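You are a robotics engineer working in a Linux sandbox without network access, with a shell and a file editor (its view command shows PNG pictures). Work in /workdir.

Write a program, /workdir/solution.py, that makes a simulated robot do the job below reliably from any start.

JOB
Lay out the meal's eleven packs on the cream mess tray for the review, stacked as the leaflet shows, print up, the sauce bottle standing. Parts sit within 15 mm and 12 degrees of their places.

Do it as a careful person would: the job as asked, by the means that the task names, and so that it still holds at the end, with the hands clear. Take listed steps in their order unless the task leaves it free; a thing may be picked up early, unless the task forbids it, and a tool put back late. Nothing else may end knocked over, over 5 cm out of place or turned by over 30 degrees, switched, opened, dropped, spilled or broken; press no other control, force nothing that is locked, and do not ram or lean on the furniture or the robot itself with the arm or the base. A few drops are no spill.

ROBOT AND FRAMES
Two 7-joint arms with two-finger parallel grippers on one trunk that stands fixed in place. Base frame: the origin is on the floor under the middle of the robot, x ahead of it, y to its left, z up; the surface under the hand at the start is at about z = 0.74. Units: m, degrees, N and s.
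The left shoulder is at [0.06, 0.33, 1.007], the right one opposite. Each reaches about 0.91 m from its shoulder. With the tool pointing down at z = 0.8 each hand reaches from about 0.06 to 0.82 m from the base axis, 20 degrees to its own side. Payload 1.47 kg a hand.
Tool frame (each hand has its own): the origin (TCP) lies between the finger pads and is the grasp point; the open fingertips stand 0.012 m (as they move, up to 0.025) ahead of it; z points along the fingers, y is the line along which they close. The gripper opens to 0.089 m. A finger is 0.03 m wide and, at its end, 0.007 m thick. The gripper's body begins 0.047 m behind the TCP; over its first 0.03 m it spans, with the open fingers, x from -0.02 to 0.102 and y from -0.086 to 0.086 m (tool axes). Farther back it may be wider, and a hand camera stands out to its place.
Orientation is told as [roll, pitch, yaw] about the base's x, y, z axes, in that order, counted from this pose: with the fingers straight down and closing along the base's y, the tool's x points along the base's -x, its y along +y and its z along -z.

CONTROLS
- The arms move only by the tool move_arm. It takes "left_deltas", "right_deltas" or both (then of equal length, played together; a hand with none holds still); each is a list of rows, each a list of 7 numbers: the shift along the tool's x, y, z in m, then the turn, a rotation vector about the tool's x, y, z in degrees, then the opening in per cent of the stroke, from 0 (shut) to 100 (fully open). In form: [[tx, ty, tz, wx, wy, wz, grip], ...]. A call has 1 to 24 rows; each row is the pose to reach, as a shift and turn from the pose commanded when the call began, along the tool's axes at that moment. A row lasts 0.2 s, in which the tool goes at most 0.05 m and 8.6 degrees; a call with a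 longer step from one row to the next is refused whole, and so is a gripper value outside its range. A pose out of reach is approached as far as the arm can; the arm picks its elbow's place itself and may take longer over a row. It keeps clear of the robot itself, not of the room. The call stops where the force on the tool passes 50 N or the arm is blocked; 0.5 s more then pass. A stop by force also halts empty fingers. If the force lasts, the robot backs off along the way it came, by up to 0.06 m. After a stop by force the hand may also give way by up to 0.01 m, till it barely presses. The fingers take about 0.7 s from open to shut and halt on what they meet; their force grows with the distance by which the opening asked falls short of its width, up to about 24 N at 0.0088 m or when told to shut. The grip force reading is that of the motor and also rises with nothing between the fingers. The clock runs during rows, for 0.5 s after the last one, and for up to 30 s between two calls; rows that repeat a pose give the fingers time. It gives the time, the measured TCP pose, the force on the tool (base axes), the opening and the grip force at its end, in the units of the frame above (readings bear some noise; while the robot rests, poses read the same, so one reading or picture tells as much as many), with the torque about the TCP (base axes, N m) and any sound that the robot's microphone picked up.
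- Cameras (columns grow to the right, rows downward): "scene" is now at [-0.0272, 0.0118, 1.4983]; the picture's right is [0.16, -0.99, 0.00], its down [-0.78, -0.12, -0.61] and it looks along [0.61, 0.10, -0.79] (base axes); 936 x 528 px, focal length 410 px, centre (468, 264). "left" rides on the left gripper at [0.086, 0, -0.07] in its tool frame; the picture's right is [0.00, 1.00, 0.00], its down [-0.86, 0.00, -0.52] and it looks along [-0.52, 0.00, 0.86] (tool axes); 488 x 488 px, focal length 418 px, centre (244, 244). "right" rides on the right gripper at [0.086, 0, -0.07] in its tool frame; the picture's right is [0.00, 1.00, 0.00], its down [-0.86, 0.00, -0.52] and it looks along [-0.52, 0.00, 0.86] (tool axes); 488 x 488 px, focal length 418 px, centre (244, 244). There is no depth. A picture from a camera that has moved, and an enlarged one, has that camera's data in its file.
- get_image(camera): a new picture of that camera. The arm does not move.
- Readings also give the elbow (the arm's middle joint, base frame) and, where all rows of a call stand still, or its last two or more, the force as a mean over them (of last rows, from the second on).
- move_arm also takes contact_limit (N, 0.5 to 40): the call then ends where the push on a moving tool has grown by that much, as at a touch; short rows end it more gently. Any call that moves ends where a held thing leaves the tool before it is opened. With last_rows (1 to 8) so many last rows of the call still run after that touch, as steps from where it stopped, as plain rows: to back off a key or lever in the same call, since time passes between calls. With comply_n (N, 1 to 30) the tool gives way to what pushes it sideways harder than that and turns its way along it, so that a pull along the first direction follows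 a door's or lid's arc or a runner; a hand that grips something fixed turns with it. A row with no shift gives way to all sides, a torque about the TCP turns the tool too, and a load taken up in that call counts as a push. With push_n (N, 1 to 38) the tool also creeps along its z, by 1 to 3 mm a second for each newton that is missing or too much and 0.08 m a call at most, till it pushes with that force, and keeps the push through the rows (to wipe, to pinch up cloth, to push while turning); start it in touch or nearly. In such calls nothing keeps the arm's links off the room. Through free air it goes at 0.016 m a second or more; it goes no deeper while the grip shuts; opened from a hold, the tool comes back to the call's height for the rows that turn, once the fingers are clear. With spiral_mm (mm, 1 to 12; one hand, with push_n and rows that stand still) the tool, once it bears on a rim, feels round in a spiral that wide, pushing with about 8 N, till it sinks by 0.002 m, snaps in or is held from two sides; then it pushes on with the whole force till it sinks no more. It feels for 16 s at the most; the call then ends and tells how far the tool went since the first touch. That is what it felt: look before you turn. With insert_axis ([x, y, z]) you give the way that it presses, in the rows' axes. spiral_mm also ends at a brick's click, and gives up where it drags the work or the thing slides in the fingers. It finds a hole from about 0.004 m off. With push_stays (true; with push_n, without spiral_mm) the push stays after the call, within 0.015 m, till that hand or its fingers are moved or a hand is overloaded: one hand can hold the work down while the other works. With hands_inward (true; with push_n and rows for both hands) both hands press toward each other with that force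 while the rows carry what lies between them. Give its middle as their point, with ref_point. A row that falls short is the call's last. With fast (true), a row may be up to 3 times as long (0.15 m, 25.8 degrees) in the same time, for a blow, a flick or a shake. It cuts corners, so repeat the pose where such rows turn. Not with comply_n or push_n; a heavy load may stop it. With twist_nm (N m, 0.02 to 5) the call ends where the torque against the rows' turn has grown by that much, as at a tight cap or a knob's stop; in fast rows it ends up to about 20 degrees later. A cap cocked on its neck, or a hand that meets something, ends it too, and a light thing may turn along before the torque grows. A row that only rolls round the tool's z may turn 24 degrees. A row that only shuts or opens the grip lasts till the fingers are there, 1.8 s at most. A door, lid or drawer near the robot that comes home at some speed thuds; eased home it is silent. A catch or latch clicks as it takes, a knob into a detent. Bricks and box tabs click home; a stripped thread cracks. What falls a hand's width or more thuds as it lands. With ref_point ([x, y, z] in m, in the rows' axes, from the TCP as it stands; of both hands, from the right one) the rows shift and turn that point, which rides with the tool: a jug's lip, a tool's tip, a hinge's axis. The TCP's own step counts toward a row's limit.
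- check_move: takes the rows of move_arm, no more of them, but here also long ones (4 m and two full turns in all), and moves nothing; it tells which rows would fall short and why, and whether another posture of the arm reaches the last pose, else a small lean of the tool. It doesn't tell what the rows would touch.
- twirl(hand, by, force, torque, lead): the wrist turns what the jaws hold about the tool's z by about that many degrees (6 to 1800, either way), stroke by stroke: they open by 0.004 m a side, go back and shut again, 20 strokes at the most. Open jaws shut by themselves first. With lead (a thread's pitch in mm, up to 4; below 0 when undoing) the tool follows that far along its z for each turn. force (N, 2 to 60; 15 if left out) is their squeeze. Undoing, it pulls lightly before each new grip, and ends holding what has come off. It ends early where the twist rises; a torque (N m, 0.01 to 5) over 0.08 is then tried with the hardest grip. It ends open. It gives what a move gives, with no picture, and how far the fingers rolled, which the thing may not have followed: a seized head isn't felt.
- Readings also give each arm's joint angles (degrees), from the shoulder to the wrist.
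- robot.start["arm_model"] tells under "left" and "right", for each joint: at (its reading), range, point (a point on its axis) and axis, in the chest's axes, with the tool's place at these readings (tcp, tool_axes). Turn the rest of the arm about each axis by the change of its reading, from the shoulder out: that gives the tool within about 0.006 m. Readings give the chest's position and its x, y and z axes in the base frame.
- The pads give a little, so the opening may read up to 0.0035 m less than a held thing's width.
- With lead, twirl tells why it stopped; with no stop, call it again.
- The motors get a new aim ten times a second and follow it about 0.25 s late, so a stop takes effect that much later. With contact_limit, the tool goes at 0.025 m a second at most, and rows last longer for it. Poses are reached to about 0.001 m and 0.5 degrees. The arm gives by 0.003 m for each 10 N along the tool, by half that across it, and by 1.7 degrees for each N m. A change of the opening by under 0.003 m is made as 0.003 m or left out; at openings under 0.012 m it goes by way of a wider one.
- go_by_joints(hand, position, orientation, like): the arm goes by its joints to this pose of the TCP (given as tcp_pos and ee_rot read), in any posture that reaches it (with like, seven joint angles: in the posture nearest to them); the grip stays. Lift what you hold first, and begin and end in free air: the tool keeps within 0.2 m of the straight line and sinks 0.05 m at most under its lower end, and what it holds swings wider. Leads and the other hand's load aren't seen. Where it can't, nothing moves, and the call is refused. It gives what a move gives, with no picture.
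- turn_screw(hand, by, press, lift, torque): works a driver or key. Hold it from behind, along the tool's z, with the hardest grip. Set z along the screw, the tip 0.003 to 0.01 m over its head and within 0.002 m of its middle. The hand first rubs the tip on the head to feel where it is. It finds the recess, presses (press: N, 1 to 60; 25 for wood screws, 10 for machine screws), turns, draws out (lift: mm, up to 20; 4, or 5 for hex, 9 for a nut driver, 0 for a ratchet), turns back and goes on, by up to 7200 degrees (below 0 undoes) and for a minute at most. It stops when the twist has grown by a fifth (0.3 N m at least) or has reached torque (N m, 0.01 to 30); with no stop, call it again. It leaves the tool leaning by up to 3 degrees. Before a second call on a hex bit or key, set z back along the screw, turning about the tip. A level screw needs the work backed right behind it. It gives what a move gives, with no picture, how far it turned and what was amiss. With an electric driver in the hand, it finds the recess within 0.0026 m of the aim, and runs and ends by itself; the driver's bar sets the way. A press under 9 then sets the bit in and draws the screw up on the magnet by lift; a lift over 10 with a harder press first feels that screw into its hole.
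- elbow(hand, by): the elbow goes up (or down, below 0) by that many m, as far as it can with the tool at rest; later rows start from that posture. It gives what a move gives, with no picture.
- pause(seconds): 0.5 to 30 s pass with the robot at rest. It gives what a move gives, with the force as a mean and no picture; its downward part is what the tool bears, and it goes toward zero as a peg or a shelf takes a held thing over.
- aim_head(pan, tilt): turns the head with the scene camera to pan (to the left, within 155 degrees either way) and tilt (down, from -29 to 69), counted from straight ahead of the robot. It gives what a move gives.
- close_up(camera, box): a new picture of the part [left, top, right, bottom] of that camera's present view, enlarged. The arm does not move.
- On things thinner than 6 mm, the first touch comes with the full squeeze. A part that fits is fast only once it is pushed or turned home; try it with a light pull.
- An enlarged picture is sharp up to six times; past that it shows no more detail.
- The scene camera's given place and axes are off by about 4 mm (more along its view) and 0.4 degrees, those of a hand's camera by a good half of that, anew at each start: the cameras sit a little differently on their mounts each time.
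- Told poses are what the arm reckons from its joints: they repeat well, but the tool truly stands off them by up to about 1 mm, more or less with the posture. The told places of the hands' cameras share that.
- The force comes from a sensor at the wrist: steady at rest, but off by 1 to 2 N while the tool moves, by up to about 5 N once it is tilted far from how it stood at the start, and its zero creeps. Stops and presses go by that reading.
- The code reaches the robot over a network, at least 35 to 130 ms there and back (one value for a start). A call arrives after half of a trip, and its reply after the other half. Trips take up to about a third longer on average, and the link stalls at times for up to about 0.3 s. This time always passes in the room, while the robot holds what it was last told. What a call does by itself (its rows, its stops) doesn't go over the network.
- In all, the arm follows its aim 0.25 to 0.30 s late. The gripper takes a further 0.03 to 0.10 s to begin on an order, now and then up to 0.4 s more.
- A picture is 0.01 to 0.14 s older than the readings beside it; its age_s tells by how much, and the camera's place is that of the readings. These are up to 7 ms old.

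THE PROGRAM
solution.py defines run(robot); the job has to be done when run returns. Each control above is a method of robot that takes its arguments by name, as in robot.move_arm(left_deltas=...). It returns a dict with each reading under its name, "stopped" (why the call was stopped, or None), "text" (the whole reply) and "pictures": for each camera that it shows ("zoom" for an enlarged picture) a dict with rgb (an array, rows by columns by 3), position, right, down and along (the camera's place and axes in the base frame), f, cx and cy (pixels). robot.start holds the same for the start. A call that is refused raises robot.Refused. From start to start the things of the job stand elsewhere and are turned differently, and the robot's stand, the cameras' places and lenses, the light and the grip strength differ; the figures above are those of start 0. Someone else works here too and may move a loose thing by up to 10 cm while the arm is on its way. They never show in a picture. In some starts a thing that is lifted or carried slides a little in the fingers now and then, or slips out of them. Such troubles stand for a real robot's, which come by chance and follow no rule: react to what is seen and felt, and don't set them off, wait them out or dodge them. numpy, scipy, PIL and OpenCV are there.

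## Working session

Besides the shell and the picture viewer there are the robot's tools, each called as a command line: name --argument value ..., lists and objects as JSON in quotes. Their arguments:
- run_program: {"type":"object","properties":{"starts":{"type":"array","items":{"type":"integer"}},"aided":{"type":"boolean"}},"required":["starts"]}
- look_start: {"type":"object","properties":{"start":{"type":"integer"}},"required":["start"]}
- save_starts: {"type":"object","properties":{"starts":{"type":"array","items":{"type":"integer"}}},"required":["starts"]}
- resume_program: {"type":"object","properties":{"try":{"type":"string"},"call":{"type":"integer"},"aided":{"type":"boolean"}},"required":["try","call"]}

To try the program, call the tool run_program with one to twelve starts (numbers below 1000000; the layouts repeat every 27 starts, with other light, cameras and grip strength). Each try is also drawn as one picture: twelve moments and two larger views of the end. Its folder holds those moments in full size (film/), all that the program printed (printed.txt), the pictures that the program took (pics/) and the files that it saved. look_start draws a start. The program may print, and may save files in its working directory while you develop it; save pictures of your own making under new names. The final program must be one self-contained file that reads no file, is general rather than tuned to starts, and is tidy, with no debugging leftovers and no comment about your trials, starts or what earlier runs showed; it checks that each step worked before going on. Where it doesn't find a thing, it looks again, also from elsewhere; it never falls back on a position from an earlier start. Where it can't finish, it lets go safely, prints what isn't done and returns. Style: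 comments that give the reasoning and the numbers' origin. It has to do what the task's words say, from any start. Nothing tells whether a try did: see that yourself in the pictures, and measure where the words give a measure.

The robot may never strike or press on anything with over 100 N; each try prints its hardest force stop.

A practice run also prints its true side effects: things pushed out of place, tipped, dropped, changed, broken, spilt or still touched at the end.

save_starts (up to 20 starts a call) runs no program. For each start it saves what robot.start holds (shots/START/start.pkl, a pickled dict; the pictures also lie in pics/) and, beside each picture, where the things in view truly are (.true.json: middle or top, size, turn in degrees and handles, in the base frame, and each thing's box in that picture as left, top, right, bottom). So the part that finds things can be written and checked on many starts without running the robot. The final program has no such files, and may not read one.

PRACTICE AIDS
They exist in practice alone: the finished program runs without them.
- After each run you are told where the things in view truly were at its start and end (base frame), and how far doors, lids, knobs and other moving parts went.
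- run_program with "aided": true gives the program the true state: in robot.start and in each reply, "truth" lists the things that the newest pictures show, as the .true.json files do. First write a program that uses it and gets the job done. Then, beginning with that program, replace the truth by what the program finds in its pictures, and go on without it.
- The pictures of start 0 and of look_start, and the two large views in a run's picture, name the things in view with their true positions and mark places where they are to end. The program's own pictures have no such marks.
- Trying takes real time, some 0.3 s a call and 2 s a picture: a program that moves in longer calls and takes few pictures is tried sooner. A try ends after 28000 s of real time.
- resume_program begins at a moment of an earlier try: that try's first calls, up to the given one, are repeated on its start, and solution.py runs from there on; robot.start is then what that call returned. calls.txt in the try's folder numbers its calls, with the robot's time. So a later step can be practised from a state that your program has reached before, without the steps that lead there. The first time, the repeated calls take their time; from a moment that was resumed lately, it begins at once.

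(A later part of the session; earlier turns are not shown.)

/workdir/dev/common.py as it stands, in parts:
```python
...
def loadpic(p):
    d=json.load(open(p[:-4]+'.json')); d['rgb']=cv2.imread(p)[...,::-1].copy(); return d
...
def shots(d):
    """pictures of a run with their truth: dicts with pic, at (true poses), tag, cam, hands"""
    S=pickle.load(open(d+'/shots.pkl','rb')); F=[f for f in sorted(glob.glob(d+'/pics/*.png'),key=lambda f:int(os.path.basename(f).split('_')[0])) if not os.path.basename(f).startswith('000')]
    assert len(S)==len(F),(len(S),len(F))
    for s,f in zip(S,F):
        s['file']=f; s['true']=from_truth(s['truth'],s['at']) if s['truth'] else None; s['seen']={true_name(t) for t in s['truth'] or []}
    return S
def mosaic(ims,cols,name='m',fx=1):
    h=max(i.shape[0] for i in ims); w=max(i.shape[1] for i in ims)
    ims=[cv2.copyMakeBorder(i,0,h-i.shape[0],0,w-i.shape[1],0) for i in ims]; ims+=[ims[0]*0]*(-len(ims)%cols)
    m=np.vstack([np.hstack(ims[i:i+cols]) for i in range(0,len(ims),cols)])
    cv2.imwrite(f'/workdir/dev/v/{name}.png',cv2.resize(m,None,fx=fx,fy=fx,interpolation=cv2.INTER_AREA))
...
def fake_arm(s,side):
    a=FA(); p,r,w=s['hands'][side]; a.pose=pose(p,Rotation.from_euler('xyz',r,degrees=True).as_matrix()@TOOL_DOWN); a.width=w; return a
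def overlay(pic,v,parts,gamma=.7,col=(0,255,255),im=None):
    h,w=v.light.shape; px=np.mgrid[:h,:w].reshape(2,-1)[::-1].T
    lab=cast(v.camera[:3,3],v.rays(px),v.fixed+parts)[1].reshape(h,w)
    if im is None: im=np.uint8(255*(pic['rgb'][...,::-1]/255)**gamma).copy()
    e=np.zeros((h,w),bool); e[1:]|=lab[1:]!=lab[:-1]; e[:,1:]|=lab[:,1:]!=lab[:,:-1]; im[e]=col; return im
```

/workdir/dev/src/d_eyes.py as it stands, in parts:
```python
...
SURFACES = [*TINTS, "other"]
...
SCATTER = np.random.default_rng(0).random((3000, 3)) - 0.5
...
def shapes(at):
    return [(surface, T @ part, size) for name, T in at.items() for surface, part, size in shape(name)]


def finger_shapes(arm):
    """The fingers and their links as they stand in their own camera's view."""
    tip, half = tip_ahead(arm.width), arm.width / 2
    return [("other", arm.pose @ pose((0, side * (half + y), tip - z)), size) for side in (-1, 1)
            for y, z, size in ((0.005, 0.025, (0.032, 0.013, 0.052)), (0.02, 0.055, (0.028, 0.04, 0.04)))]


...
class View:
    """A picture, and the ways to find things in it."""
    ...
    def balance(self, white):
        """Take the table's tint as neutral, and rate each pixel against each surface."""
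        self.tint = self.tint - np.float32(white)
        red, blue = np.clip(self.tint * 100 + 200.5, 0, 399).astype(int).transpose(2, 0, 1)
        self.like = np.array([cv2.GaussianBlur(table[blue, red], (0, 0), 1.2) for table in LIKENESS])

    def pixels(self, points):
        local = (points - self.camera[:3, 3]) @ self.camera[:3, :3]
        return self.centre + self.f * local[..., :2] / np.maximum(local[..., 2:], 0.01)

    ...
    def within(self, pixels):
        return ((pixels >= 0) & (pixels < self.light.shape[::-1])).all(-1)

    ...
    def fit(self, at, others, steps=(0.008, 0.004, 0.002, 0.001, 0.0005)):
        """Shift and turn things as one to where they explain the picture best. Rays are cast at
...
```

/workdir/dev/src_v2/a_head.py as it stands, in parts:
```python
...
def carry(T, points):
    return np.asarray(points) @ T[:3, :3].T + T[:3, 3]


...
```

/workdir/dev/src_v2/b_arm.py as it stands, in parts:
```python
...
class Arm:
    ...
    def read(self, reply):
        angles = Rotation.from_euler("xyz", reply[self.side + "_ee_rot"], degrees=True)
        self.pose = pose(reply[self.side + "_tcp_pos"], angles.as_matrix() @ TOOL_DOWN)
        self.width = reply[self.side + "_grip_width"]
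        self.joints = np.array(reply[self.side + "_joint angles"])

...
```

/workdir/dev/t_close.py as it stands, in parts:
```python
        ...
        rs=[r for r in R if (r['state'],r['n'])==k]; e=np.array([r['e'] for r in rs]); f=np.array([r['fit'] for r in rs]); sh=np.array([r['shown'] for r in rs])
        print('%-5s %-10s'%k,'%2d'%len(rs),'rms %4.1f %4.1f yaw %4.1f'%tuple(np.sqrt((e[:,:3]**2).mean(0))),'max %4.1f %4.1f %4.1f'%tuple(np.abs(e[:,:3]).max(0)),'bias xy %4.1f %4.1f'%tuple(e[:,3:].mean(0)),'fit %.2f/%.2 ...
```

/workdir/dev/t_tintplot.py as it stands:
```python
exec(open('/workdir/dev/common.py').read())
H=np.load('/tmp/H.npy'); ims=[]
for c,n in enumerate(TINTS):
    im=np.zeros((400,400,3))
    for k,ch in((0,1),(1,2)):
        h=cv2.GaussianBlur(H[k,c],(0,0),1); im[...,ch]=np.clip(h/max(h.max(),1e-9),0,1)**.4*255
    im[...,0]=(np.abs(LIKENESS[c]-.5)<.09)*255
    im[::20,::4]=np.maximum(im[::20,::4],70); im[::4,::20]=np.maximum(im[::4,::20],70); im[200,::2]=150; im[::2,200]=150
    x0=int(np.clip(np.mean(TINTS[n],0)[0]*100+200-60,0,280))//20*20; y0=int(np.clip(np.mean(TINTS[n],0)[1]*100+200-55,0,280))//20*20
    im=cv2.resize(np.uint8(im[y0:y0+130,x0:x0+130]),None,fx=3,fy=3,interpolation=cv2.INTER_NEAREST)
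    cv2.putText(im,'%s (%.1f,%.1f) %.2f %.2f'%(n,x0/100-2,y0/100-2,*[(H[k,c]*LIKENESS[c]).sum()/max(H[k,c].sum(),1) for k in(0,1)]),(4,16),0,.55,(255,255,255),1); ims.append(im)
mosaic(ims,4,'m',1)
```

run_program --starts '[81,83,84,88,91,93,94,96]' --aided true

```text
start 81: the program ran to its end; ended at 421 s after 257 calls; force stops 0; side effects: none; picture: runs/019_start81/film.png
truly, at the start (base frame, m): mess tray middle [0.588, 0.082, 0.749], turned -82.0 degrees; stew carton middle [0.513, -0.31, 0.809], turned -94.0 degrees; heater sleeve middle [0.516, -0.263, 0.806], turned -94.0 degrees; raisin pouch middle [0.578, -0.172, 0.802], turned -94.0 degrees; cake pouch middle [0.462, -0.166, 0.802], turned -94.0 degrees; sundries pack middle [0.518, -0.216, 0.798], turned -94.0 degrees; cracker pouch middle [0.691, 0.411, 0.791], turned -99.0 degrees; jam pouch middle [0.514, 0.552, 0.748], turned 133.0 degrees; mint roll middle [0.447, 0.334, 0.749], turned -17.0 degrees; orange drink sachet middle [0.684, 0.365, 0.787], turned -99.0 degrees; match box middle [0.851, 0.445, 0.748], turned -52.0 degrees; mini sauce bottle middle [0.652, 0.573, 0.772], turned -84.0 degrees; pouch rack middle [0.517, -0.24, 0.764], turned -93.0 degrees
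truly, at the end (base frame, m): mess tray middle [0.588, 0.082, 0.749], turned -82.0 degrees; stew carton middle [0.603, -0.018, 0.753], turned 98.0 degrees; heater sleeve middle [0.602, -0.024, 0.768], turned 98.0 degrees; raisin pouch middle [0.649, -0.016, 0.779], turned -82.0 degrees; cake pouch middle [0.552, -0.029, 0.779], turned 97.0 degrees; sundries pack middle [0.599, -0.022, 0.792], turned -83.0 degrees; cracker pouch middle [0.585, 0.1, 0.751], turned -82.0 degrees; jam pouch middle [0.614, 0.108, 0.767], turned 98.0 degrees; mint roll middle [0.537, 0.095, 0.768], turned -82.0 degrees; orange drink sachet middle [0.527, 0.206, 0.747], turned -82.0 degrees; match box middle [0.526, 0.2, 0.759], turned -82.0 degrees; mini sauce bottle middle [0.633, 0.215, 0.775], turned -106.0 degrees
All eleven packs are seen in their places.
mis-sma14/0 mis-big14/1 mis-tra16/0 mis-mat18/2 mis-min14/0 mis-jam15/0 mis-bot15/0 cra sac ste hea (19 4/1) hea:sli cak (-11 3/1) cak:sli rai (10 1/0) rai:sli sun (10 1/0) sun:sli mat min jam bot

start 83: the program ran to its end; ended at 452 s after 259 calls; force stops 0; side effects: none; picture: runs/019_start83/film.png
truly, at the start (base frame, m): mess tray middle [0.474, -0.006, 0.749], turned -167.0 degrees; stew carton middle [0.568, -0.436, 0.809], turned -123.0 degrees; heater sleeve middle [0.593, -0.396, 0.806], turned -123.0 degrees; raisin pouch middle [0.692, -0.348, 0.802], turned -123.0 degrees; cake pouch middle [0.595, -0.286, 0.802], turned -123.0 degrees; sundries pack middle [0.618, -0.356, 0.798], turned -123.0 degrees; cracker pouch middle [0.624, 0.237, 0.791], turned -90.0 degrees; jam pouch middle [0.785, 0.27, 0.748], turned 152.0 degrees; mint roll middle [0.599, 0.333, 0.749], turned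 -69.0 degrees; orange drink sachet middle [0.624, 0.19, 0.787], turned -90.0 degrees; match box middle [0.389, 0.201, 0.748], turned 162.0 degrees; mini sauce bottle middle [0.908, 0.353, 0.772], turned 101.0 degrees; pouch rack middle [0.624, 0.214, 0.764], turned -90.0 degrees; pouch rack middle [0.606, -0.376, 0.764], turned -123.0 degrees
truly, at the end (base frame, m): mess tray middle [0.473, -0.006, 0.749], turned -167.0 degrees; stew carton middle [0.369, -0.032, 0.753], turned 13.0 degrees; heater sleeve middle [0.373, -0.031, 0.768], turned 12.0 degrees; raisin pouch middle [0.376, -0.074, 0.779], turned 13.0 degrees; cake pouch middle [0.361, 0.014, 0.779], turned -168.0 degrees; sundries pack middle [0.369, -0.029, 0.792], turned 13.0 degrees; cracker pouch middle [0.496, 0.002, 0.751], turned 13.0 degrees; jam pouch middle [0.5, -0.031, 0.767], turned 13.0 degrees; mint roll middle [0.485, 0.047, 0.768], turned 13.0 degrees; orange drink sachet middle [0.579, 0.068, 0.747], turned 13.0 degrees; match box middle [0.587, 0.068, 0.759], turned -166.0 degrees; mini sauce bottle middle [0.61, -0.039, 0.775], turned 53.0 degrees; pouch rack middle [0.605, -0.376, 0.764], turned -123.0 degrees
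matches: the grip missed
All eleven packs are seen in their places.
cra sac ste hea cak (15 -5/0) cak:sli rai sun (-8 -0/0) sun:sli mat ! mis-mat13/88 (116 -164/61) mat ! mat min jam bot

start 84: the program ran to its end; ended at 440 s after 265 calls; force stops 0; side effects: none; picture: runs/019_start84/film.png
truly, at the start (base frame, m): mess tray middle [0.46, -0.03, 0.749], turned 167.0 degrees; stew carton middle [0.736, -0.464, 0.809], turned -92.0 degrees; heater sleeve middle [0.737, -0.417, 0.806], turned -91.0 degrees; raisin pouch middle [0.796, -0.323, 0.802], turned -92.0 degrees; cake pouch middle [0.68, -0.322, 0.802], turned -92.0 degrees; sundries pack middle [0.737, -0.37, 0.798], turned -92.0 degrees; cracker pouch middle [0.647, 0.238, 0.791], turned -98.0 degrees; jam pouch middle [0.482, 0.369, 0.748], turned 44.0 degrees; mint roll middle [0.42, 0.259, 0.749], turned 13.0 degrees; orange drink sachet middle [0.64, 0.192, 0.787], turned -98.0 degrees; match box middle [0.671, 0.361, 0.748], turned -43.0 degrees; mini sauce bottle middle [0.873, 0.228, 0.772], turned -126.0 degrees; pouch rack middle [0.643, 0.215, 0.764], turned -98.0 degrees
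truly, at the end (base frame, m): mess tray middle [0.46, -0.03, 0.749], turned 167.0 degrees; stew carton middle [0.36, -0.007, 0.753], turned -13.0 degrees; heater sleeve middle [0.357, -0.004, 0.768], turned -13.0 degrees; raisin pouch middle [0.345, -0.05, 0.779], turned -13.0 degrees; cake pouch middle [0.368, 0.04, 0.779], turned -13.0 degrees; sundries pack middle [0.356, -0.006, 0.792], turned -13.0 degrees; cracker pouch middle [0.486, -0.034, 0.751], turned -13.0 degrees; jam pouch middle [0.475, -0.064, 0.767], turned -13.0 degrees; mint roll middle [0.496, 0.012, 0.768], turned -13.0 degrees; orange drink sachet middle [0.589, -0.014, 0.747], turned -13.0 degrees; match box middle [0.595, -0.015, 0.759], turned -13.0 degrees; mini sauce bottle middle [0.572, -0.121, 0.775], turned -139.0 degrees
All eleven packs are seen in their places.
cra sac ste hea (-9 -0/0) hea:sli cak (-11 1/0) cak:sli rai (-14 -0/1) rai:sli sun (-11 2/1) sun:sli mat min jam bot

start 88: the program ran to its end; ended at 397 s after 234 calls; force stops 0; side effects: none; picture: runs/019_start88/film.png
truly, at the start (base frame, m): mess tray middle [0.462, 0.069, 0.749], turned -166.0 degrees; stew carton middle [0.466, -0.324, 0.809], turned -119.0 degrees; heater sleeve middle [0.488, -0.283, 0.806], turned -119.0 degrees; raisin pouch middle [0.584, -0.227, 0.802], turned -119.0 degrees; cake pouch middle [0.481, -0.173, 0.802], turned -119.0 degrees; sundries pack middle [0.51, -0.241, 0.798], turned -119.0 degrees; cracker pouch middle [0.648, 0.346, 0.791], turned -104.0 degrees; jam pouch middle [0.626, 0.44, 0.748], turned -92.0 degrees; mint roll middle [0.83, 0.319, 0.749], turned -164.0 degrees; orange drink sachet middle [0.636, 0.301, 0.787], turned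 -104.0 degrees; match box middle [0.792, 0.496, 0.748], turned -74.0 degrees; mini sauce bottle middle [0.716, 0.221, 0.772], turned -103.0 degrees; pouch rack middle [0.499, -0.262, 0.764], turned -118.0 degrees; layout leaflet middle [0.816, -0.02, 0.873], turned -89.0 degrees; pouch rack middle [0.642, 0.324, 0.764], turned -104.0 degrees
truly, at the end (base frame, m): mess tray middle [0.462, 0.069, 0.749], turned -166.0 degrees; stew carton middle [0.357, 0.044, 0.753], turned -166.0 degrees; heater sleeve middle [0.354, 0.043, 0.768], turned -166.0 degrees; raisin pouch middle [0.366, -0.003, 0.779], turned -166.0 degrees; cake pouch middle [0.347, 0.092, 0.779], turned -166.0 degrees; sundries pack middle [0.358, 0.045, 0.792], turned -167.0 degrees; cracker pouch middle [0.485, 0.078, 0.751], turned 14.0 degrees; jam pouch middle [0.492, 0.049, 0.767], turned -166.0 degrees; mint roll middle [0.473, 0.123, 0.768], turned -166.0 degrees; orange drink sachet middle [0.57, 0.143, 0.747], turned 14.0 degrees; match box middle [0.574, 0.145, 0.759], turned -166.0 degrees; mini sauce bottle middle [0.601, 0.04, 0.775], turned -60.0 degrees; pouch rack middle [0.499, -0.262, 0.764], turned -118.0 degrees
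All eleven packs are seen in their places.
cra sac ste hea cak rai sun (10 -0/1) sun:sli mat min jam bot

start 91: the program ran to its end; ended at 388 s after 232 calls; force stops 0; side effects: none; picture: runs/019_start91/film.png
truly, at the start (base frame, m): mess tray middle [0.531, 0.044, 0.749], turned 140.0 degrees; stew carton middle [0.679, -0.372, 0.809], turned -72.0 degrees; heater sleeve middle [0.664, -0.328, 0.806], turned -72.0 degrees; raisin pouch middle [0.689, -0.22, 0.802], turned -72.0 degrees; cake pouch middle [0.579, -0.257, 0.802], turned -72.0 degrees; sundries pack middle [0.649, -0.283, 0.798], turned -72.0 degrees; cracker pouch middle [0.663, 0.371, 0.791], turned -81.0 degrees; jam pouch middle [0.634, 0.496, 0.748], turned 33.0 degrees; mint roll middle [0.493, 0.432, 0.749], turned -126.0 degrees; orange drink sachet middle [0.67, 0.325, 0.787], turned -81.0 degrees; match box middle [0.489, 0.347, 0.748], turned -126.0 degrees; mini sauce bottle middle [0.93, 0.328, 0.772], turned -29.0 degrees; pouch rack middle [0.656, -0.305, 0.764], turned -72.0 degrees; pouch rack middle [0.667, 0.348, 0.764], turned -81.0 degrees
truly, at the end (base frame, m): mess tray middle [0.531, 0.044, 0.749], turned 140.0 degrees; stew carton middle [0.452, 0.109, 0.753], turned -40.0 degrees; heater sleeve middle [0.451, 0.108, 0.768], turned -40.0 degrees; raisin pouch middle [0.419, 0.076, 0.779], turned -40.0 degrees; cake pouch middle [0.476, 0.144, 0.779], turned -40.0 degrees; sundries pack middle [0.447, 0.112, 0.792], turned -41.0 degrees; cracker pouch middle [0.549, 0.026, 0.751], turned -40.0 degrees; jam pouch middle [0.53, 0.009, 0.767], turned 140.0 degrees; mint roll middle [0.58, 0.065, 0.768], turned 140.0 degrees;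 orange drink sachet middle [0.653, 0.003, 0.747], turned -40.0 degrees; match box middle [0.657, -0.004, 0.759], turned 140.0 degrees; mini sauce bottle middle [0.59, -0.086, 0.775], turned -9.0 degrees
All eleven packs are seen in their places.
mis-tra13/0 mis-jam14/0 mis-bot14/0 cra sac ste hea cak rai sun (-12 1/0) sun:sli mat min jam bot

start 93: the program ran to its end; ended at 437 s after 248 calls; force stops 0; side effects: none; picture: runs/019_start93/film.png
truly, at the start (base frame, m): mess tray middle [0.604, 0.043, 0.749], turned 4.0 degrees; stew carton middle [0.676, -0.3, 0.809], turned -100.0 degrees; heater sleeve middle [0.684, -0.253, 0.806], turned -100.0 degrees; raisin pouch middle [0.756, -0.17, 0.802], turned -100.0 degrees; cake pouch middle [0.642, -0.151, 0.802], turned -100.0 degrees; sundries pack middle [0.692, -0.207, 0.798], turned -100.0 degrees; cracker pouch middle [0.66, 0.342, 0.791], turned -85.0 degrees; jam pouch middle [0.691, 0.465, 0.748], turned -26.0 degrees; mint roll middle [0.882, 0.44, 0.749], turned -81.0 degrees; orange drink sachet middle [0.664, 0.295, 0.787], turned -85.0 degrees; match box middle [0.545, 0.219, 0.748], turned 31.0 degrees; mini sauce bottle middle [0.435, 0.302, 0.772], turned 138.0 degrees
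truly, at the end (base frame, m): mess tray middle [0.605, 0.043, 0.749], turned 4.0 degrees; stew carton middle [0.707, 0.05, 0.753], turned -175.0 degrees; heater sleeve middle [0.712, 0.052, 0.768], turned -176.0 degrees; raisin pouch middle [0.703, 0.097, 0.779], turned -175.0 degrees; cake pouch middle [0.717, 0.004, 0.779], turned -176.0 degrees; sundries pack middle [0.704, 0.05, 0.792], turned -175.0 degrees; cracker pouch middle [0.587, 0.039, 0.751], turned 5.0 degrees; jam pouch middle [0.579, 0.07, 0.767], turned -176.0 degrees; mint roll middle [0.585, -0.007, 0.768], turned -175.0 degrees; orange drink sachet middle [0.481, -0.014, 0.747], turned 4.0 degrees; match box middle [0.48, -0.013, 0.759], turned 4.0 degrees; mini sauce bottle middle [0.472, 0.095, 0.775], turned 110.0 degrees
All eleven packs are seen in their places.
cra sac (10 1/0) sac:sli ste hea (22 1/0) hea:sli cak (13 2/1) cak:sli rai sun mat min jam bot

start 94: the program ran to its end; ended at 455 s after 274 calls; force stops 0; side effects: none; picture: runs/019_start94/film.png
truly, at the start (base frame, m): mess tray middle [0.627, -0.055, 0.749], turned -84.0 degrees; stew carton middle [0.55, -0.45, 0.809], turned -94.0 degrees; heater sleeve middle [0.552, -0.403, 0.806], turned -93.0 degrees; raisin pouch middle [0.615, -0.312, 0.802], turned -94.0 degrees; cake pouch middle [0.499, -0.307, 0.802], turned -94.0 degrees; sundries pack middle [0.555, -0.356, 0.798], turned -94.0 degrees; cracker pouch middle [0.683, 0.258, 0.791], turned -98.0 degrees; jam pouch middle [0.557, 0.369, 0.748], turned 91.0 degrees; mint roll middle [0.372, 0.228, 0.749], turned 174.0 degrees; orange drink sachet middle [0.676, 0.212, 0.787], turned -98.0 degrees; match box middle [0.621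, 0.44, 0.748], turned 28.0 degrees; mini sauce bottle middle [0.854, 0.25, 0.772], turned 127.0 degrees; pouch rack middle [0.554, -0.38, 0.764], turned -93.0 degrees; pouch rack middle [0.679, 0.235, 0.764], turned -98.0 degrees
truly, at the end (base frame, m): mess tray middle [0.627, -0.055, 0.749], turned -84.0 degrees; stew carton middle [0.637, -0.158, 0.753], turned 97.0 degrees; heater sleeve middle [0.639, -0.161, 0.768], turned 97.0 degrees; raisin pouch middle [0.687, -0.166, 0.779], turned -84.0 degrees; cake pouch middle [0.591, -0.167, 0.779], turned 96.0 degrees; sundries pack middle [0.555, -0.356, 0.798], turned 70.0 degrees; cracker pouch middle [0.622, -0.04, 0.751], turned -84.0 degrees; jam pouch middle [0.651, -0.031, 0.767], turned 96.0 degrees; mint roll middle [0.576, -0.039, 0.768], turned 96.0 degrees; orange drink sachet middle [0.565, 0.068, 0.747], turned -83.0 degrees; match box middle [0.567, 0.066, 0.759], turned -83.0 degrees; mini sauce bottle middle [0.674, 0.077, 0.775], turned 103.0 degrees; pouch rack middle [0.554, -0.38, 0.764], turned -93.0 degrees
cake: it isn't where it was
Not done: stew, heater, cake, sundries.
cra sac ste hea cak (-10 3/0) cak:sli rai (11 0/0) cak:sli ! lost-cake mat min jam bot

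start 96: the program ran to its end; ended at 468 s after 258 calls; force stops 0; side effects: none; picture: runs/019_start96/film.png
truly, at the start (base frame, m): mess tray middle [0.529, -0.033, 0.749], turned -166.0 degrees; stew carton middle [0.567, -0.414, 0.809], turned -125.0 degrees; heater sleeve middle [0.593, -0.375, 0.806], turned -125.0 degrees; raisin pouch middle [0.694, -0.329, 0.802], turned -125.0 degrees; cake pouch middle [0.598, -0.264, 0.802], turned -125.0 degrees; sundries pack middle [0.62, -0.336, 0.798], turned -125.0 degrees; cracker pouch middle [0.633, 0.24, 0.791], turned -87.0 degrees; jam pouch middle [0.504, 0.407, 0.748], turned -53.0 degrees; mint roll middle [0.683, 0.374, 0.749], turned 46.0 degrees; orange drink sachet middle [0.636, 0.193, 0.787], turned -87.0 degrees; match box middle [0.868, 0.298, 0.748], turned 16.0 degrees; mini sauce bottle middle [0.523, 0.313, 0.772], turned 20.0 degrees; pouch rack middle [0.634, 0.217, 0.764], turned -87.0 degrees; layout leaflet middle [0.872, -0.023, 0.873], turned -92.0 degrees; pouch rack middle [0.607, -0.355, 0.764], turned -124.0 degrees
truly, at the end (base frame, m): mess tray middle [0.529, -0.033, 0.749], turned -166.0 degrees; stew carton middle [0.425, -0.057, 0.753], turned -167.0 degrees; heater sleeve middle [0.422, -0.058, 0.768], turned -167.0 degrees; raisin pouch middle [0.436, -0.103, 0.779], turned 14.0 degrees; cake pouch middle [0.414, -0.015, 0.779], turned -167.0 degrees; sundries pack middle [0.425, -0.058, 0.792], turned -166.0 degrees; cracker pouch middle [0.552, -0.028, 0.751], turned 14.0 degrees; jam pouch middle [0.558, -0.055, 0.767], turned -166.0 degrees; mint roll middle [0.542, 0.02, 0.768], turned 13.0 degrees; orange drink sachet middle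 [0.637, 0.038, 0.747], turned 14.0 degrees; match box middle [0.643, 0.042, 0.759], turned 14.0 degrees; mini sauce bottle middle [0.666, -0.063, 0.775], turned 4.0 degrees
All eleven packs are seen in their places.
cra sac ste hea cak (7 -8/0) cak:sli rai (-16 1/1) rai:sli sun (10 -4/1) sun:sli mat min jam bot
```

```bash
cd /workdir/runs; grep -n -A14 "^[0-9]* t[0-9.]* lay raisins" 019_start94/log.txt | tail -3 | cut -c1-200; grep -A12 "RESULT raisins" 019_start94/log.txt | cut -c1-210; echo; grep -A34 "RESULT sundries" 019_start83/log.txt | tail -34 | grep -v swing | cut -c1-210; cd ../dev; cat > t_see.py <<'E'
"""t_see.py run n1 n2..: overlay of the program's belief after the picture of call n (next shot's 'at'), yellow; """
exec(open('/workdir/dev/common.py').read())
def view_of(s):
    pic=loadpic(s['file']); hand=s['cam'] in('left','right')
    v=View(pic,in_front=finger_shapes(fake_arm(s,s['cam']))) if hand else View(pic,s['shift'])
    return pic,v
if __name__=='__main__':
    d=glob.glob('/workdir/runs/'+sys.argv[1])[-1]; S=shots(d); ims=[]
    for n in map(int,sys.argv[2:]):
        i=min(range(len(S)),key=lambda i:abs(S[i]['n']-n)); s=S[i]; pic,v=view_of(s); print(s['n'],s['cam'],s['tag'])
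        ims.append(overlay(pic,v,shapes(S[min(i+1,len(S)-1)]['at']),gamma=.8))
    mosaic(ims,2 if len(ims)<5 else 3,'m',1 if len(ims)<5 else .7)
E
```

```text
119-130 t226.5   move r 2  -> [0.6895, -0.1931, 0.8461] [-45.2, 0.1, -173.6] F[0.4, -0.2, -0.1] w0.04 j [-3, 47, 2, 76, 46, 72, -29]  
120-131 t230.5   move r 17  -> [0.6931, -0.2267, 0.8886] [-44.7, -0.4, -173.6] F[0.1, 0.1, 0.0] w0.04 j [-6, 46, 1, 72, 44, 78, -26]  
121-132 t232.9   swing r -> [0.5501, -0.4466, 0.9991] [-22.6, 0.3, 174.6] w0.04 j [-24, 10, 1, 101, 22, 77, -24] off 0 
134 t234.4 RESULT raisins(11 0/0) true (11 1 0/0)
136 t237.9   swing l -> [0.6841, 0.4141, 1.0559] [-0.2, 31.1, -172.2] w0.034 j [-10, 8, 3, 105, -1, 36, 1] off 3 
138 t240.5   swing l -> [0.3209, 0.5595, 1.0402] [0.1, 0.1, -159.9] w0.034 j [-40, -26, -1, 130, 0, 76, -21] off 2 
139 t243.5   swing l -> [0.6845, 0.1321, 1.0562] [0.0, 31.2, 162.5] w0.034 j [17, 13, 1, 99, 0, 37, 0] off 1 
141 t246.4   swing l -> [0.3208, 0.56, 1.04] [0.1, 0.0, -160.2] w0.034 j [-40, -26, -1, 130, -1, 76, -21] off 2 
142 t249.2   swing r -> [0.684, -0.1324, 1.0554] [0.2, 31.1, -162.3] w0.04 j [16, 13, 2, 99, -1, 37, 1] off 1 
144 t252.0   swing r -> [0.3208, -0.5596, 1.0399] [0.0, -0.2, 160.3] w0.04 j [-40, -26, -1, 130, -1, 76, -21] off 2 
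144 t252.0 slide cake right cost 0.0 grip 0.0 width 0.044
145 t254.3   move r 2  -> [0.3197, -0.5595, 1.04] [0.0, -0.1, 160.0] F[0.3, -0.1, 0.0] w0.044 j [-40, -26, -1, 130, -1, 76, -21]  
146 t257.0   swing r -> [0.5882, -0.1667, 0.8695] [0.1, -0.1, -174.6] w0.044 j [16, 22, 1, 105, 0, 53, 12] off 1 
147 t257.0 SETBACK it isn't where it was
148 t260.0   swing r -> [0.3211, -0.5597, 1.0404] [-0.1, -0.2, 160.3] w0.044 j [-40, -25, -1, 129, -1, 76, -21] off 2 
149 t260.0 LOST cake

169 t305.1 set_down matches left cost 0.6 grip 0.6 width 0.036
170 t308.5   move l 2  -> [0.3206, 0.5601, 1.0401] [0.1, -0.1, -160.1] F[-0.3, 0.3, 0.0] w0.056 j [-40, -26, -2, 129, -1, 76, -21]  
173 t313.5   move l 4 {'contact_limit': 4} -> [0.3861, 0.2009, 0.7814] [0.0, -0.1, 162.4] F[-0.3, 0.4, 0.2] w0.056 j [22, 0, 0, 154, 0, 27, 4]  
174 t315.0   move l 4 {'contact_limit': 3.0} -> [0.3859, 0.2009, 0.7668] [0.0, 0.0, 162.4] F[-0.3, 0.2, 0.3] w0.056 j [22, 3, 0, 154, 0, 24, 4]  
175 t316.5   move l 2  -> [0.386, 0.2008, 0.7669] [0.0, 0.0, 162.4] F[-0.4, 0.5, 0.1] w0.0 j [22, 3, 0, 154, 0, 24, 4]  
176 t317.9   move l 2  -> [0.386, 0.2008, 0.7669] [0.0, 0.0, 162.4] F[-0.5, 0.3, 0.2] w0.0563 j [22, 3, 0, 154, 0, 24, 4]  
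176 t317.9 SETBACK the grip missed
177 t319.4   move l 4  -> [0.3859, 0.2012, 0.8272] [0.0, 0.1, 162.4] F[-0.3, 0.3, 0.1] w0.0563 j [21, -8, 0, 152, 0, 36, 4]  
179 t321.6 MISSEEN matches 13/88
179 t321.6 RESULT matches(116 -164/61) true (106 -168 -11/27)
179 t321.6 set_down matches right cost 0.6 grip 0.6 width 0.036
180 t324.8   move r 2  -> [0.3207, -0.5596, 1.0401] [-0.2, 0.1, 160.0] F[-0.2, -0.1, -0.4] w0.056 j [-40, -26, -1, 130, 0, 76, -21]  
183 t329.2 SETBACK it has been moved
185 t334.7 set_down matches left cost 0.6 grip 0.6 width 0.036
186 t336.2   move l 2  -> [0.3202, 0.5604, 1.0401] [0.0, 0.2, -159.9] F[-0.2, 0.2, 0.0] w0.0563 j [-40, -26, -1, 130, -1, 76, -21]  
189 t341.4   move l 4 {'contact_limit': 4} -> [0.4423, 0.2059, 0.7816] [0.1, -0.2, 166.8] F[-0.4, 0.4, 0.3] w0.0563 j [18, 8, 0, 143, 0, 29, 4]  
190 t342.9   move l 4 {'contact_limit': 3.0} -> [0.4426, 0.2055, 0.7666] [0.1, -0.2, 166.8] F[-0.2, 0.1, 0.0] w0.0563 j [18, 10, 0, 143, 0, 27, 5]  
191 t344.7   move l 2  -> [0.442, 0.2057, 0.7672] [0.1, -0.1, 166.8] F[-0.4, 0.4, 0.1] w0.0355 j [18, 10, 0, 143, 0, 27, 5]  
192 t346.0   move l 3  -> [0.4423, 0.206, 0.7968] [0.1, -0.1, 166.8] F[-0.4, 0.3, -0.3] w0.0355 j [18, 5, 0, 143, 0, 32, 5]  
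193 t346.9   move l 1  -> [0.4419, 0.2061, 0.8168] [0.1, -0.1, 166.8] F[-0.3, 0.0, 0.1] w0.0355 j [18, 2, 0, 142, 0, 36, 5]  
197 t352.8   move l 3  -> [0.5835, 0.0674, 0.7933] [0.0, -0.2, -166.9] F[-0.3, 0.4, 0.0] w0.0355 j [27, 34, 0, 99, 0, 47, 40]  
198 t354.8   move l 7 {'contact_limit': 1.5} -> [0.584, 0.0672, 0.7779] [0.1, -0.1, -166.9] F[-0.2, 0.2, 0.6] w0.0355 j [27, 36, 0, 99, 0, 45, 40] stopped in row 7 (left hand): the force on the tool changed by 
199 t356.1   move l 2  -> [0.584, 0.0672, 0.7779] [0.1, -0.1, -166.9] F[-0.3, 0.0, 0.2] w0.0472 j [27, 36, 0, 99, 0, 45, 40]  
200 t357.5   move l 4  -> [0.5834, 0.0674, 0.8373] [0.1, -0.2, -166.9] F[-1.0, 0.1, -0.1] w0.0472 j [27, 30, 0, 98, 0, 52, 40]  
```

```bash
cd /workdir/dev; python3 t_see.py 019_start94 134 143 147 149
```

```text
134 zoom lay raisins
143 right lay raisins
147 right slide cake
149 zoom slide cake
```

View /workdir/dev/v/m.png

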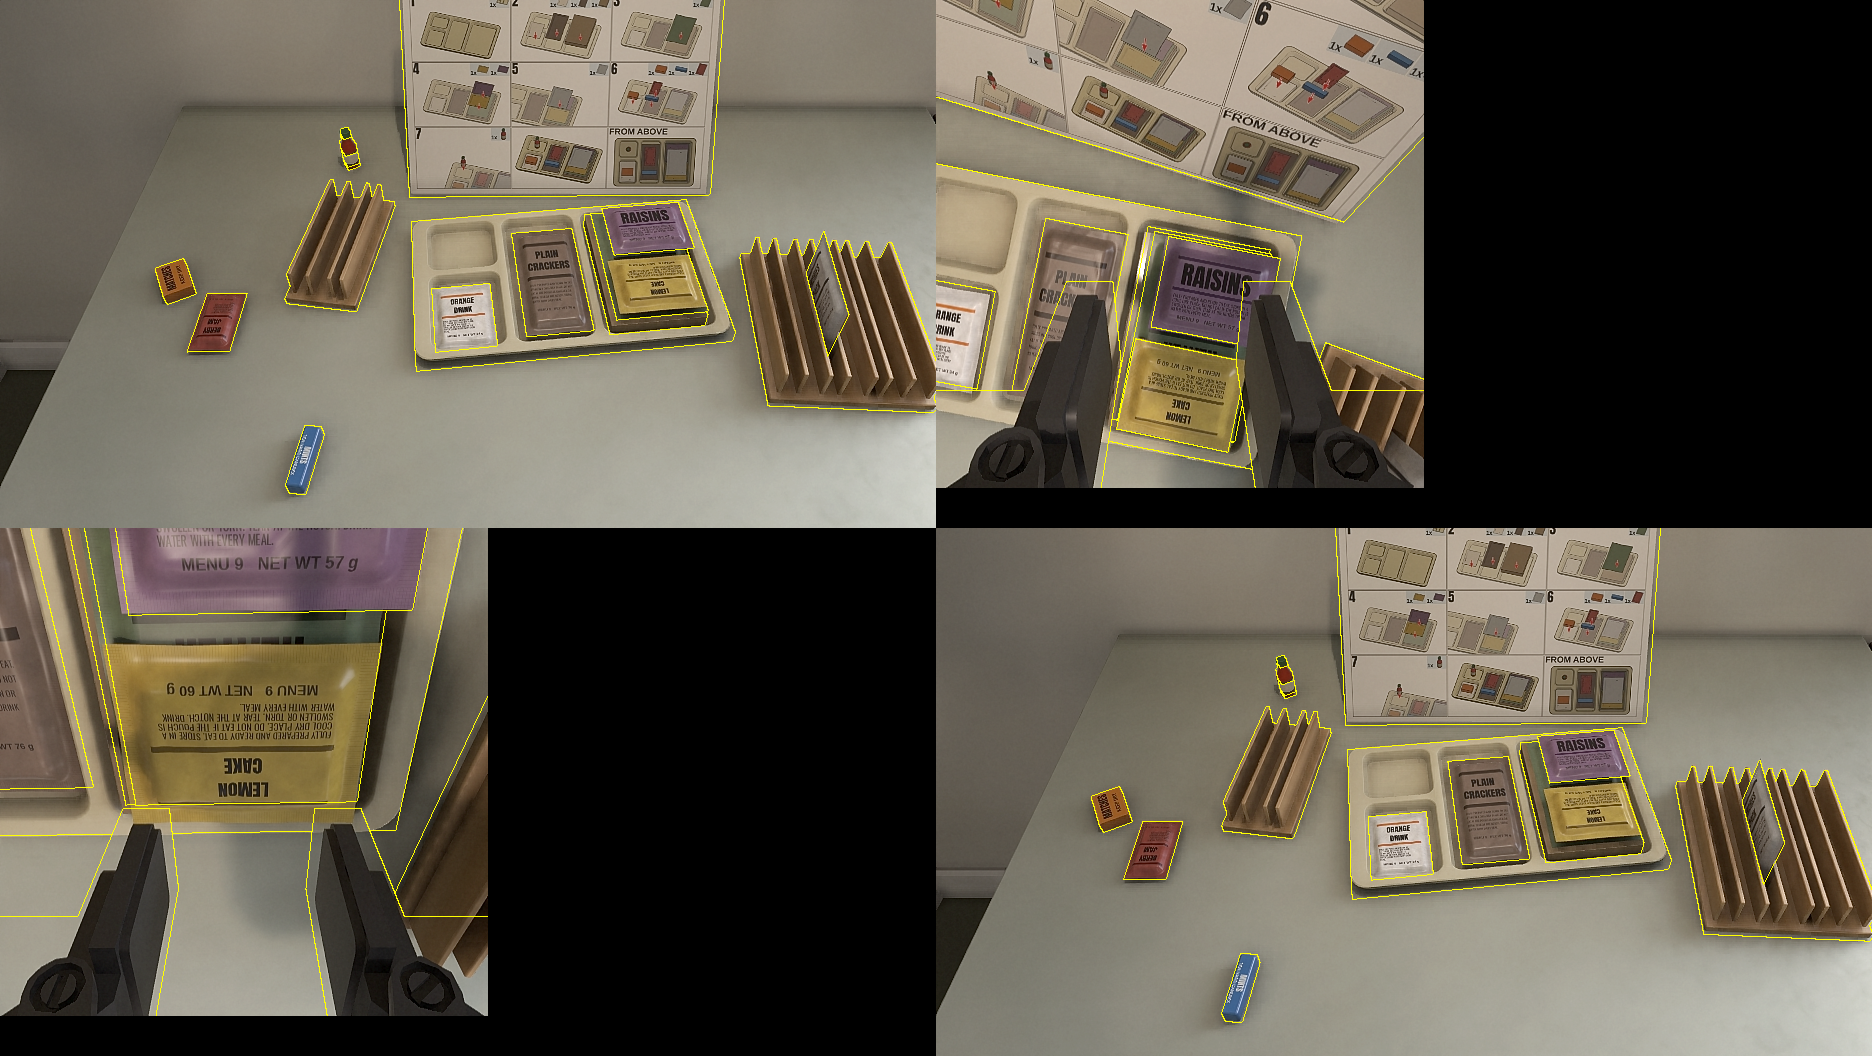

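```bash
cd /workdir/dev; cat > /tmp/a.py <<'E'
exec(open('/workdir/dev/t_see.py').read().split("if __name__")[0])
S=shots('/workdir/runs/019_start94'); ims=[]
for s in S:
    if not 108<=s['n']<=149: continue
    pic,v=view_of(s); cam=s['cam'] if s['cam']!='zoom' else 'scene'; v.balance(s['white'][cam]); T=s['true']
    if abs(T['cake'][2,2])<.5: continue
    px=v.pixels(carry(T['cake'],SCATTER*(.09,.07,0))); px=px[v.within(px)].astype(int)
    if len(px)<1000: continue
    t=v.tint[px[:,1],px[:,0]]
    g=v.fit({'cake':T['cake']},shapes({k:U for k,U in T.items() if k!='cake'}))
    print(s['n'],cam,s['tag'],np.percentile(t,[20,50,80],axis=0).T.round(2).tolist(),'fit %.2f'%g.fit,{k:round(float(v.like[SURFACES.index(k),px[:,1],px[:,0]].mean()),2) for k in('cake','heater','stew','tray')},s['white'][cam].round(2))
E
python3 /tmp/a.py;  python3 t_tint.py '019_*' >/dev/null; python3 t_tintplot.py
```

```text
110 right slide cake [[0.14, 0.15, 0.19], [-0.72, -0.63, -0.57]] fit 0.77 {'cake': 0.87, 'heater': 0.01, 'stew': 0.06, 'tray': 0.01} [ 0.06 -0.15]
116 scene slide cake [[0.15, 0.17, 0.2], [-0.83, -0.67, -0.6]] fit 0.22 {'cake': 0.88, 'heater': 0.01, 'stew': 0.05, 'tray': 0.0} [ 0.06 -0.18]
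119 right lay raisins [[0.18, 0.2, 0.21], [-0.7, -0.66, -0.61]] fit 0.95 {'cake': 0.97, 'heater': 0.0, 'stew': 0.04, 'tray': 0.0} [ 0.06 -0.15]
127 scene lay raisins [[0.15, 0.17, 0.21], [-0.85, -0.68, -0.6]] fit 0.24 {'cake': 0.84, 'heater': 0.02, 'stew': 0.03, 'tray': 0.0} [ 0.06 -0.18]
134 scene lay raisins [[0.14, 0.16, 0.2], [-0.81, -0.66, -0.59]] fit 0.08 {'cake': 0.85, 'heater': 0.02, 'stew': 0.04, 'tray': 0.0} [ 0.06 -0.18]
135 scene lay raisins [[0.14, 0.16, 0.19], [-0.86, -0.68, -0.59]] fit -0.55 {'cake': 0.83, 'heater': 0.02, 'stew': 0.04, 'tray': 0.0} [ 0.06 -0.18]
143 right lay raisins [[0.13, 0.15, 0.19], [-0.77, -0.64, -0.59]] fit 0.48 {'cake': 0.87, 'heater': 0.0, 'stew': 0.04, 'tray': 0.0} [ 0.06 -0.15]
147 right slide cake [[0.13, 0.15, 0.19], [-0.74, -0.65, -0.6]] fit 0.06 {'cake': 0.85, 'heater': 0.0, 'stew': 0.04, 'tray': 0.0} [ 0.06 -0.15]
149 scene slide cake [[0.14, 0.16, 0.2], [-0.82, -0.66, -0.59]] fit 0.09 {'cake': 0.85, 'heater': 0.02, 'stew': 0.04, 'tray': 0.0} [ 0.06 -0.18]multiprocessing.pool.RemoteTraceback: 
"""
Traceback (most recent call last):
  File "/workdir/dev/t_tint.py", line 9, in work
    v=View(loadpic(S[i]['file']),in_front=finger_shapes(fake_arm(S[i],S[i]['cam']))); white[S[i]['cam']]=v.table_tint(shapes(true))
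                                                        ~~~~~~~~^^^^^^^^^^^^^^^^^^
  File "<string>", line 37, in fake_arm
KeyError: 'zoom'
"""

The above exception was the direct cause of the following exception:

Traceback (most recent call last):
  File "/workdir/dev/t_tint.py", line 25, in <module>
    H=sum(Pool(2).map(work,runs)); np.save('/tmp/H.npy',H)
          ~~~~~~~~~~~^^^^^^^^^^^
KeyError: 'zoom'
```

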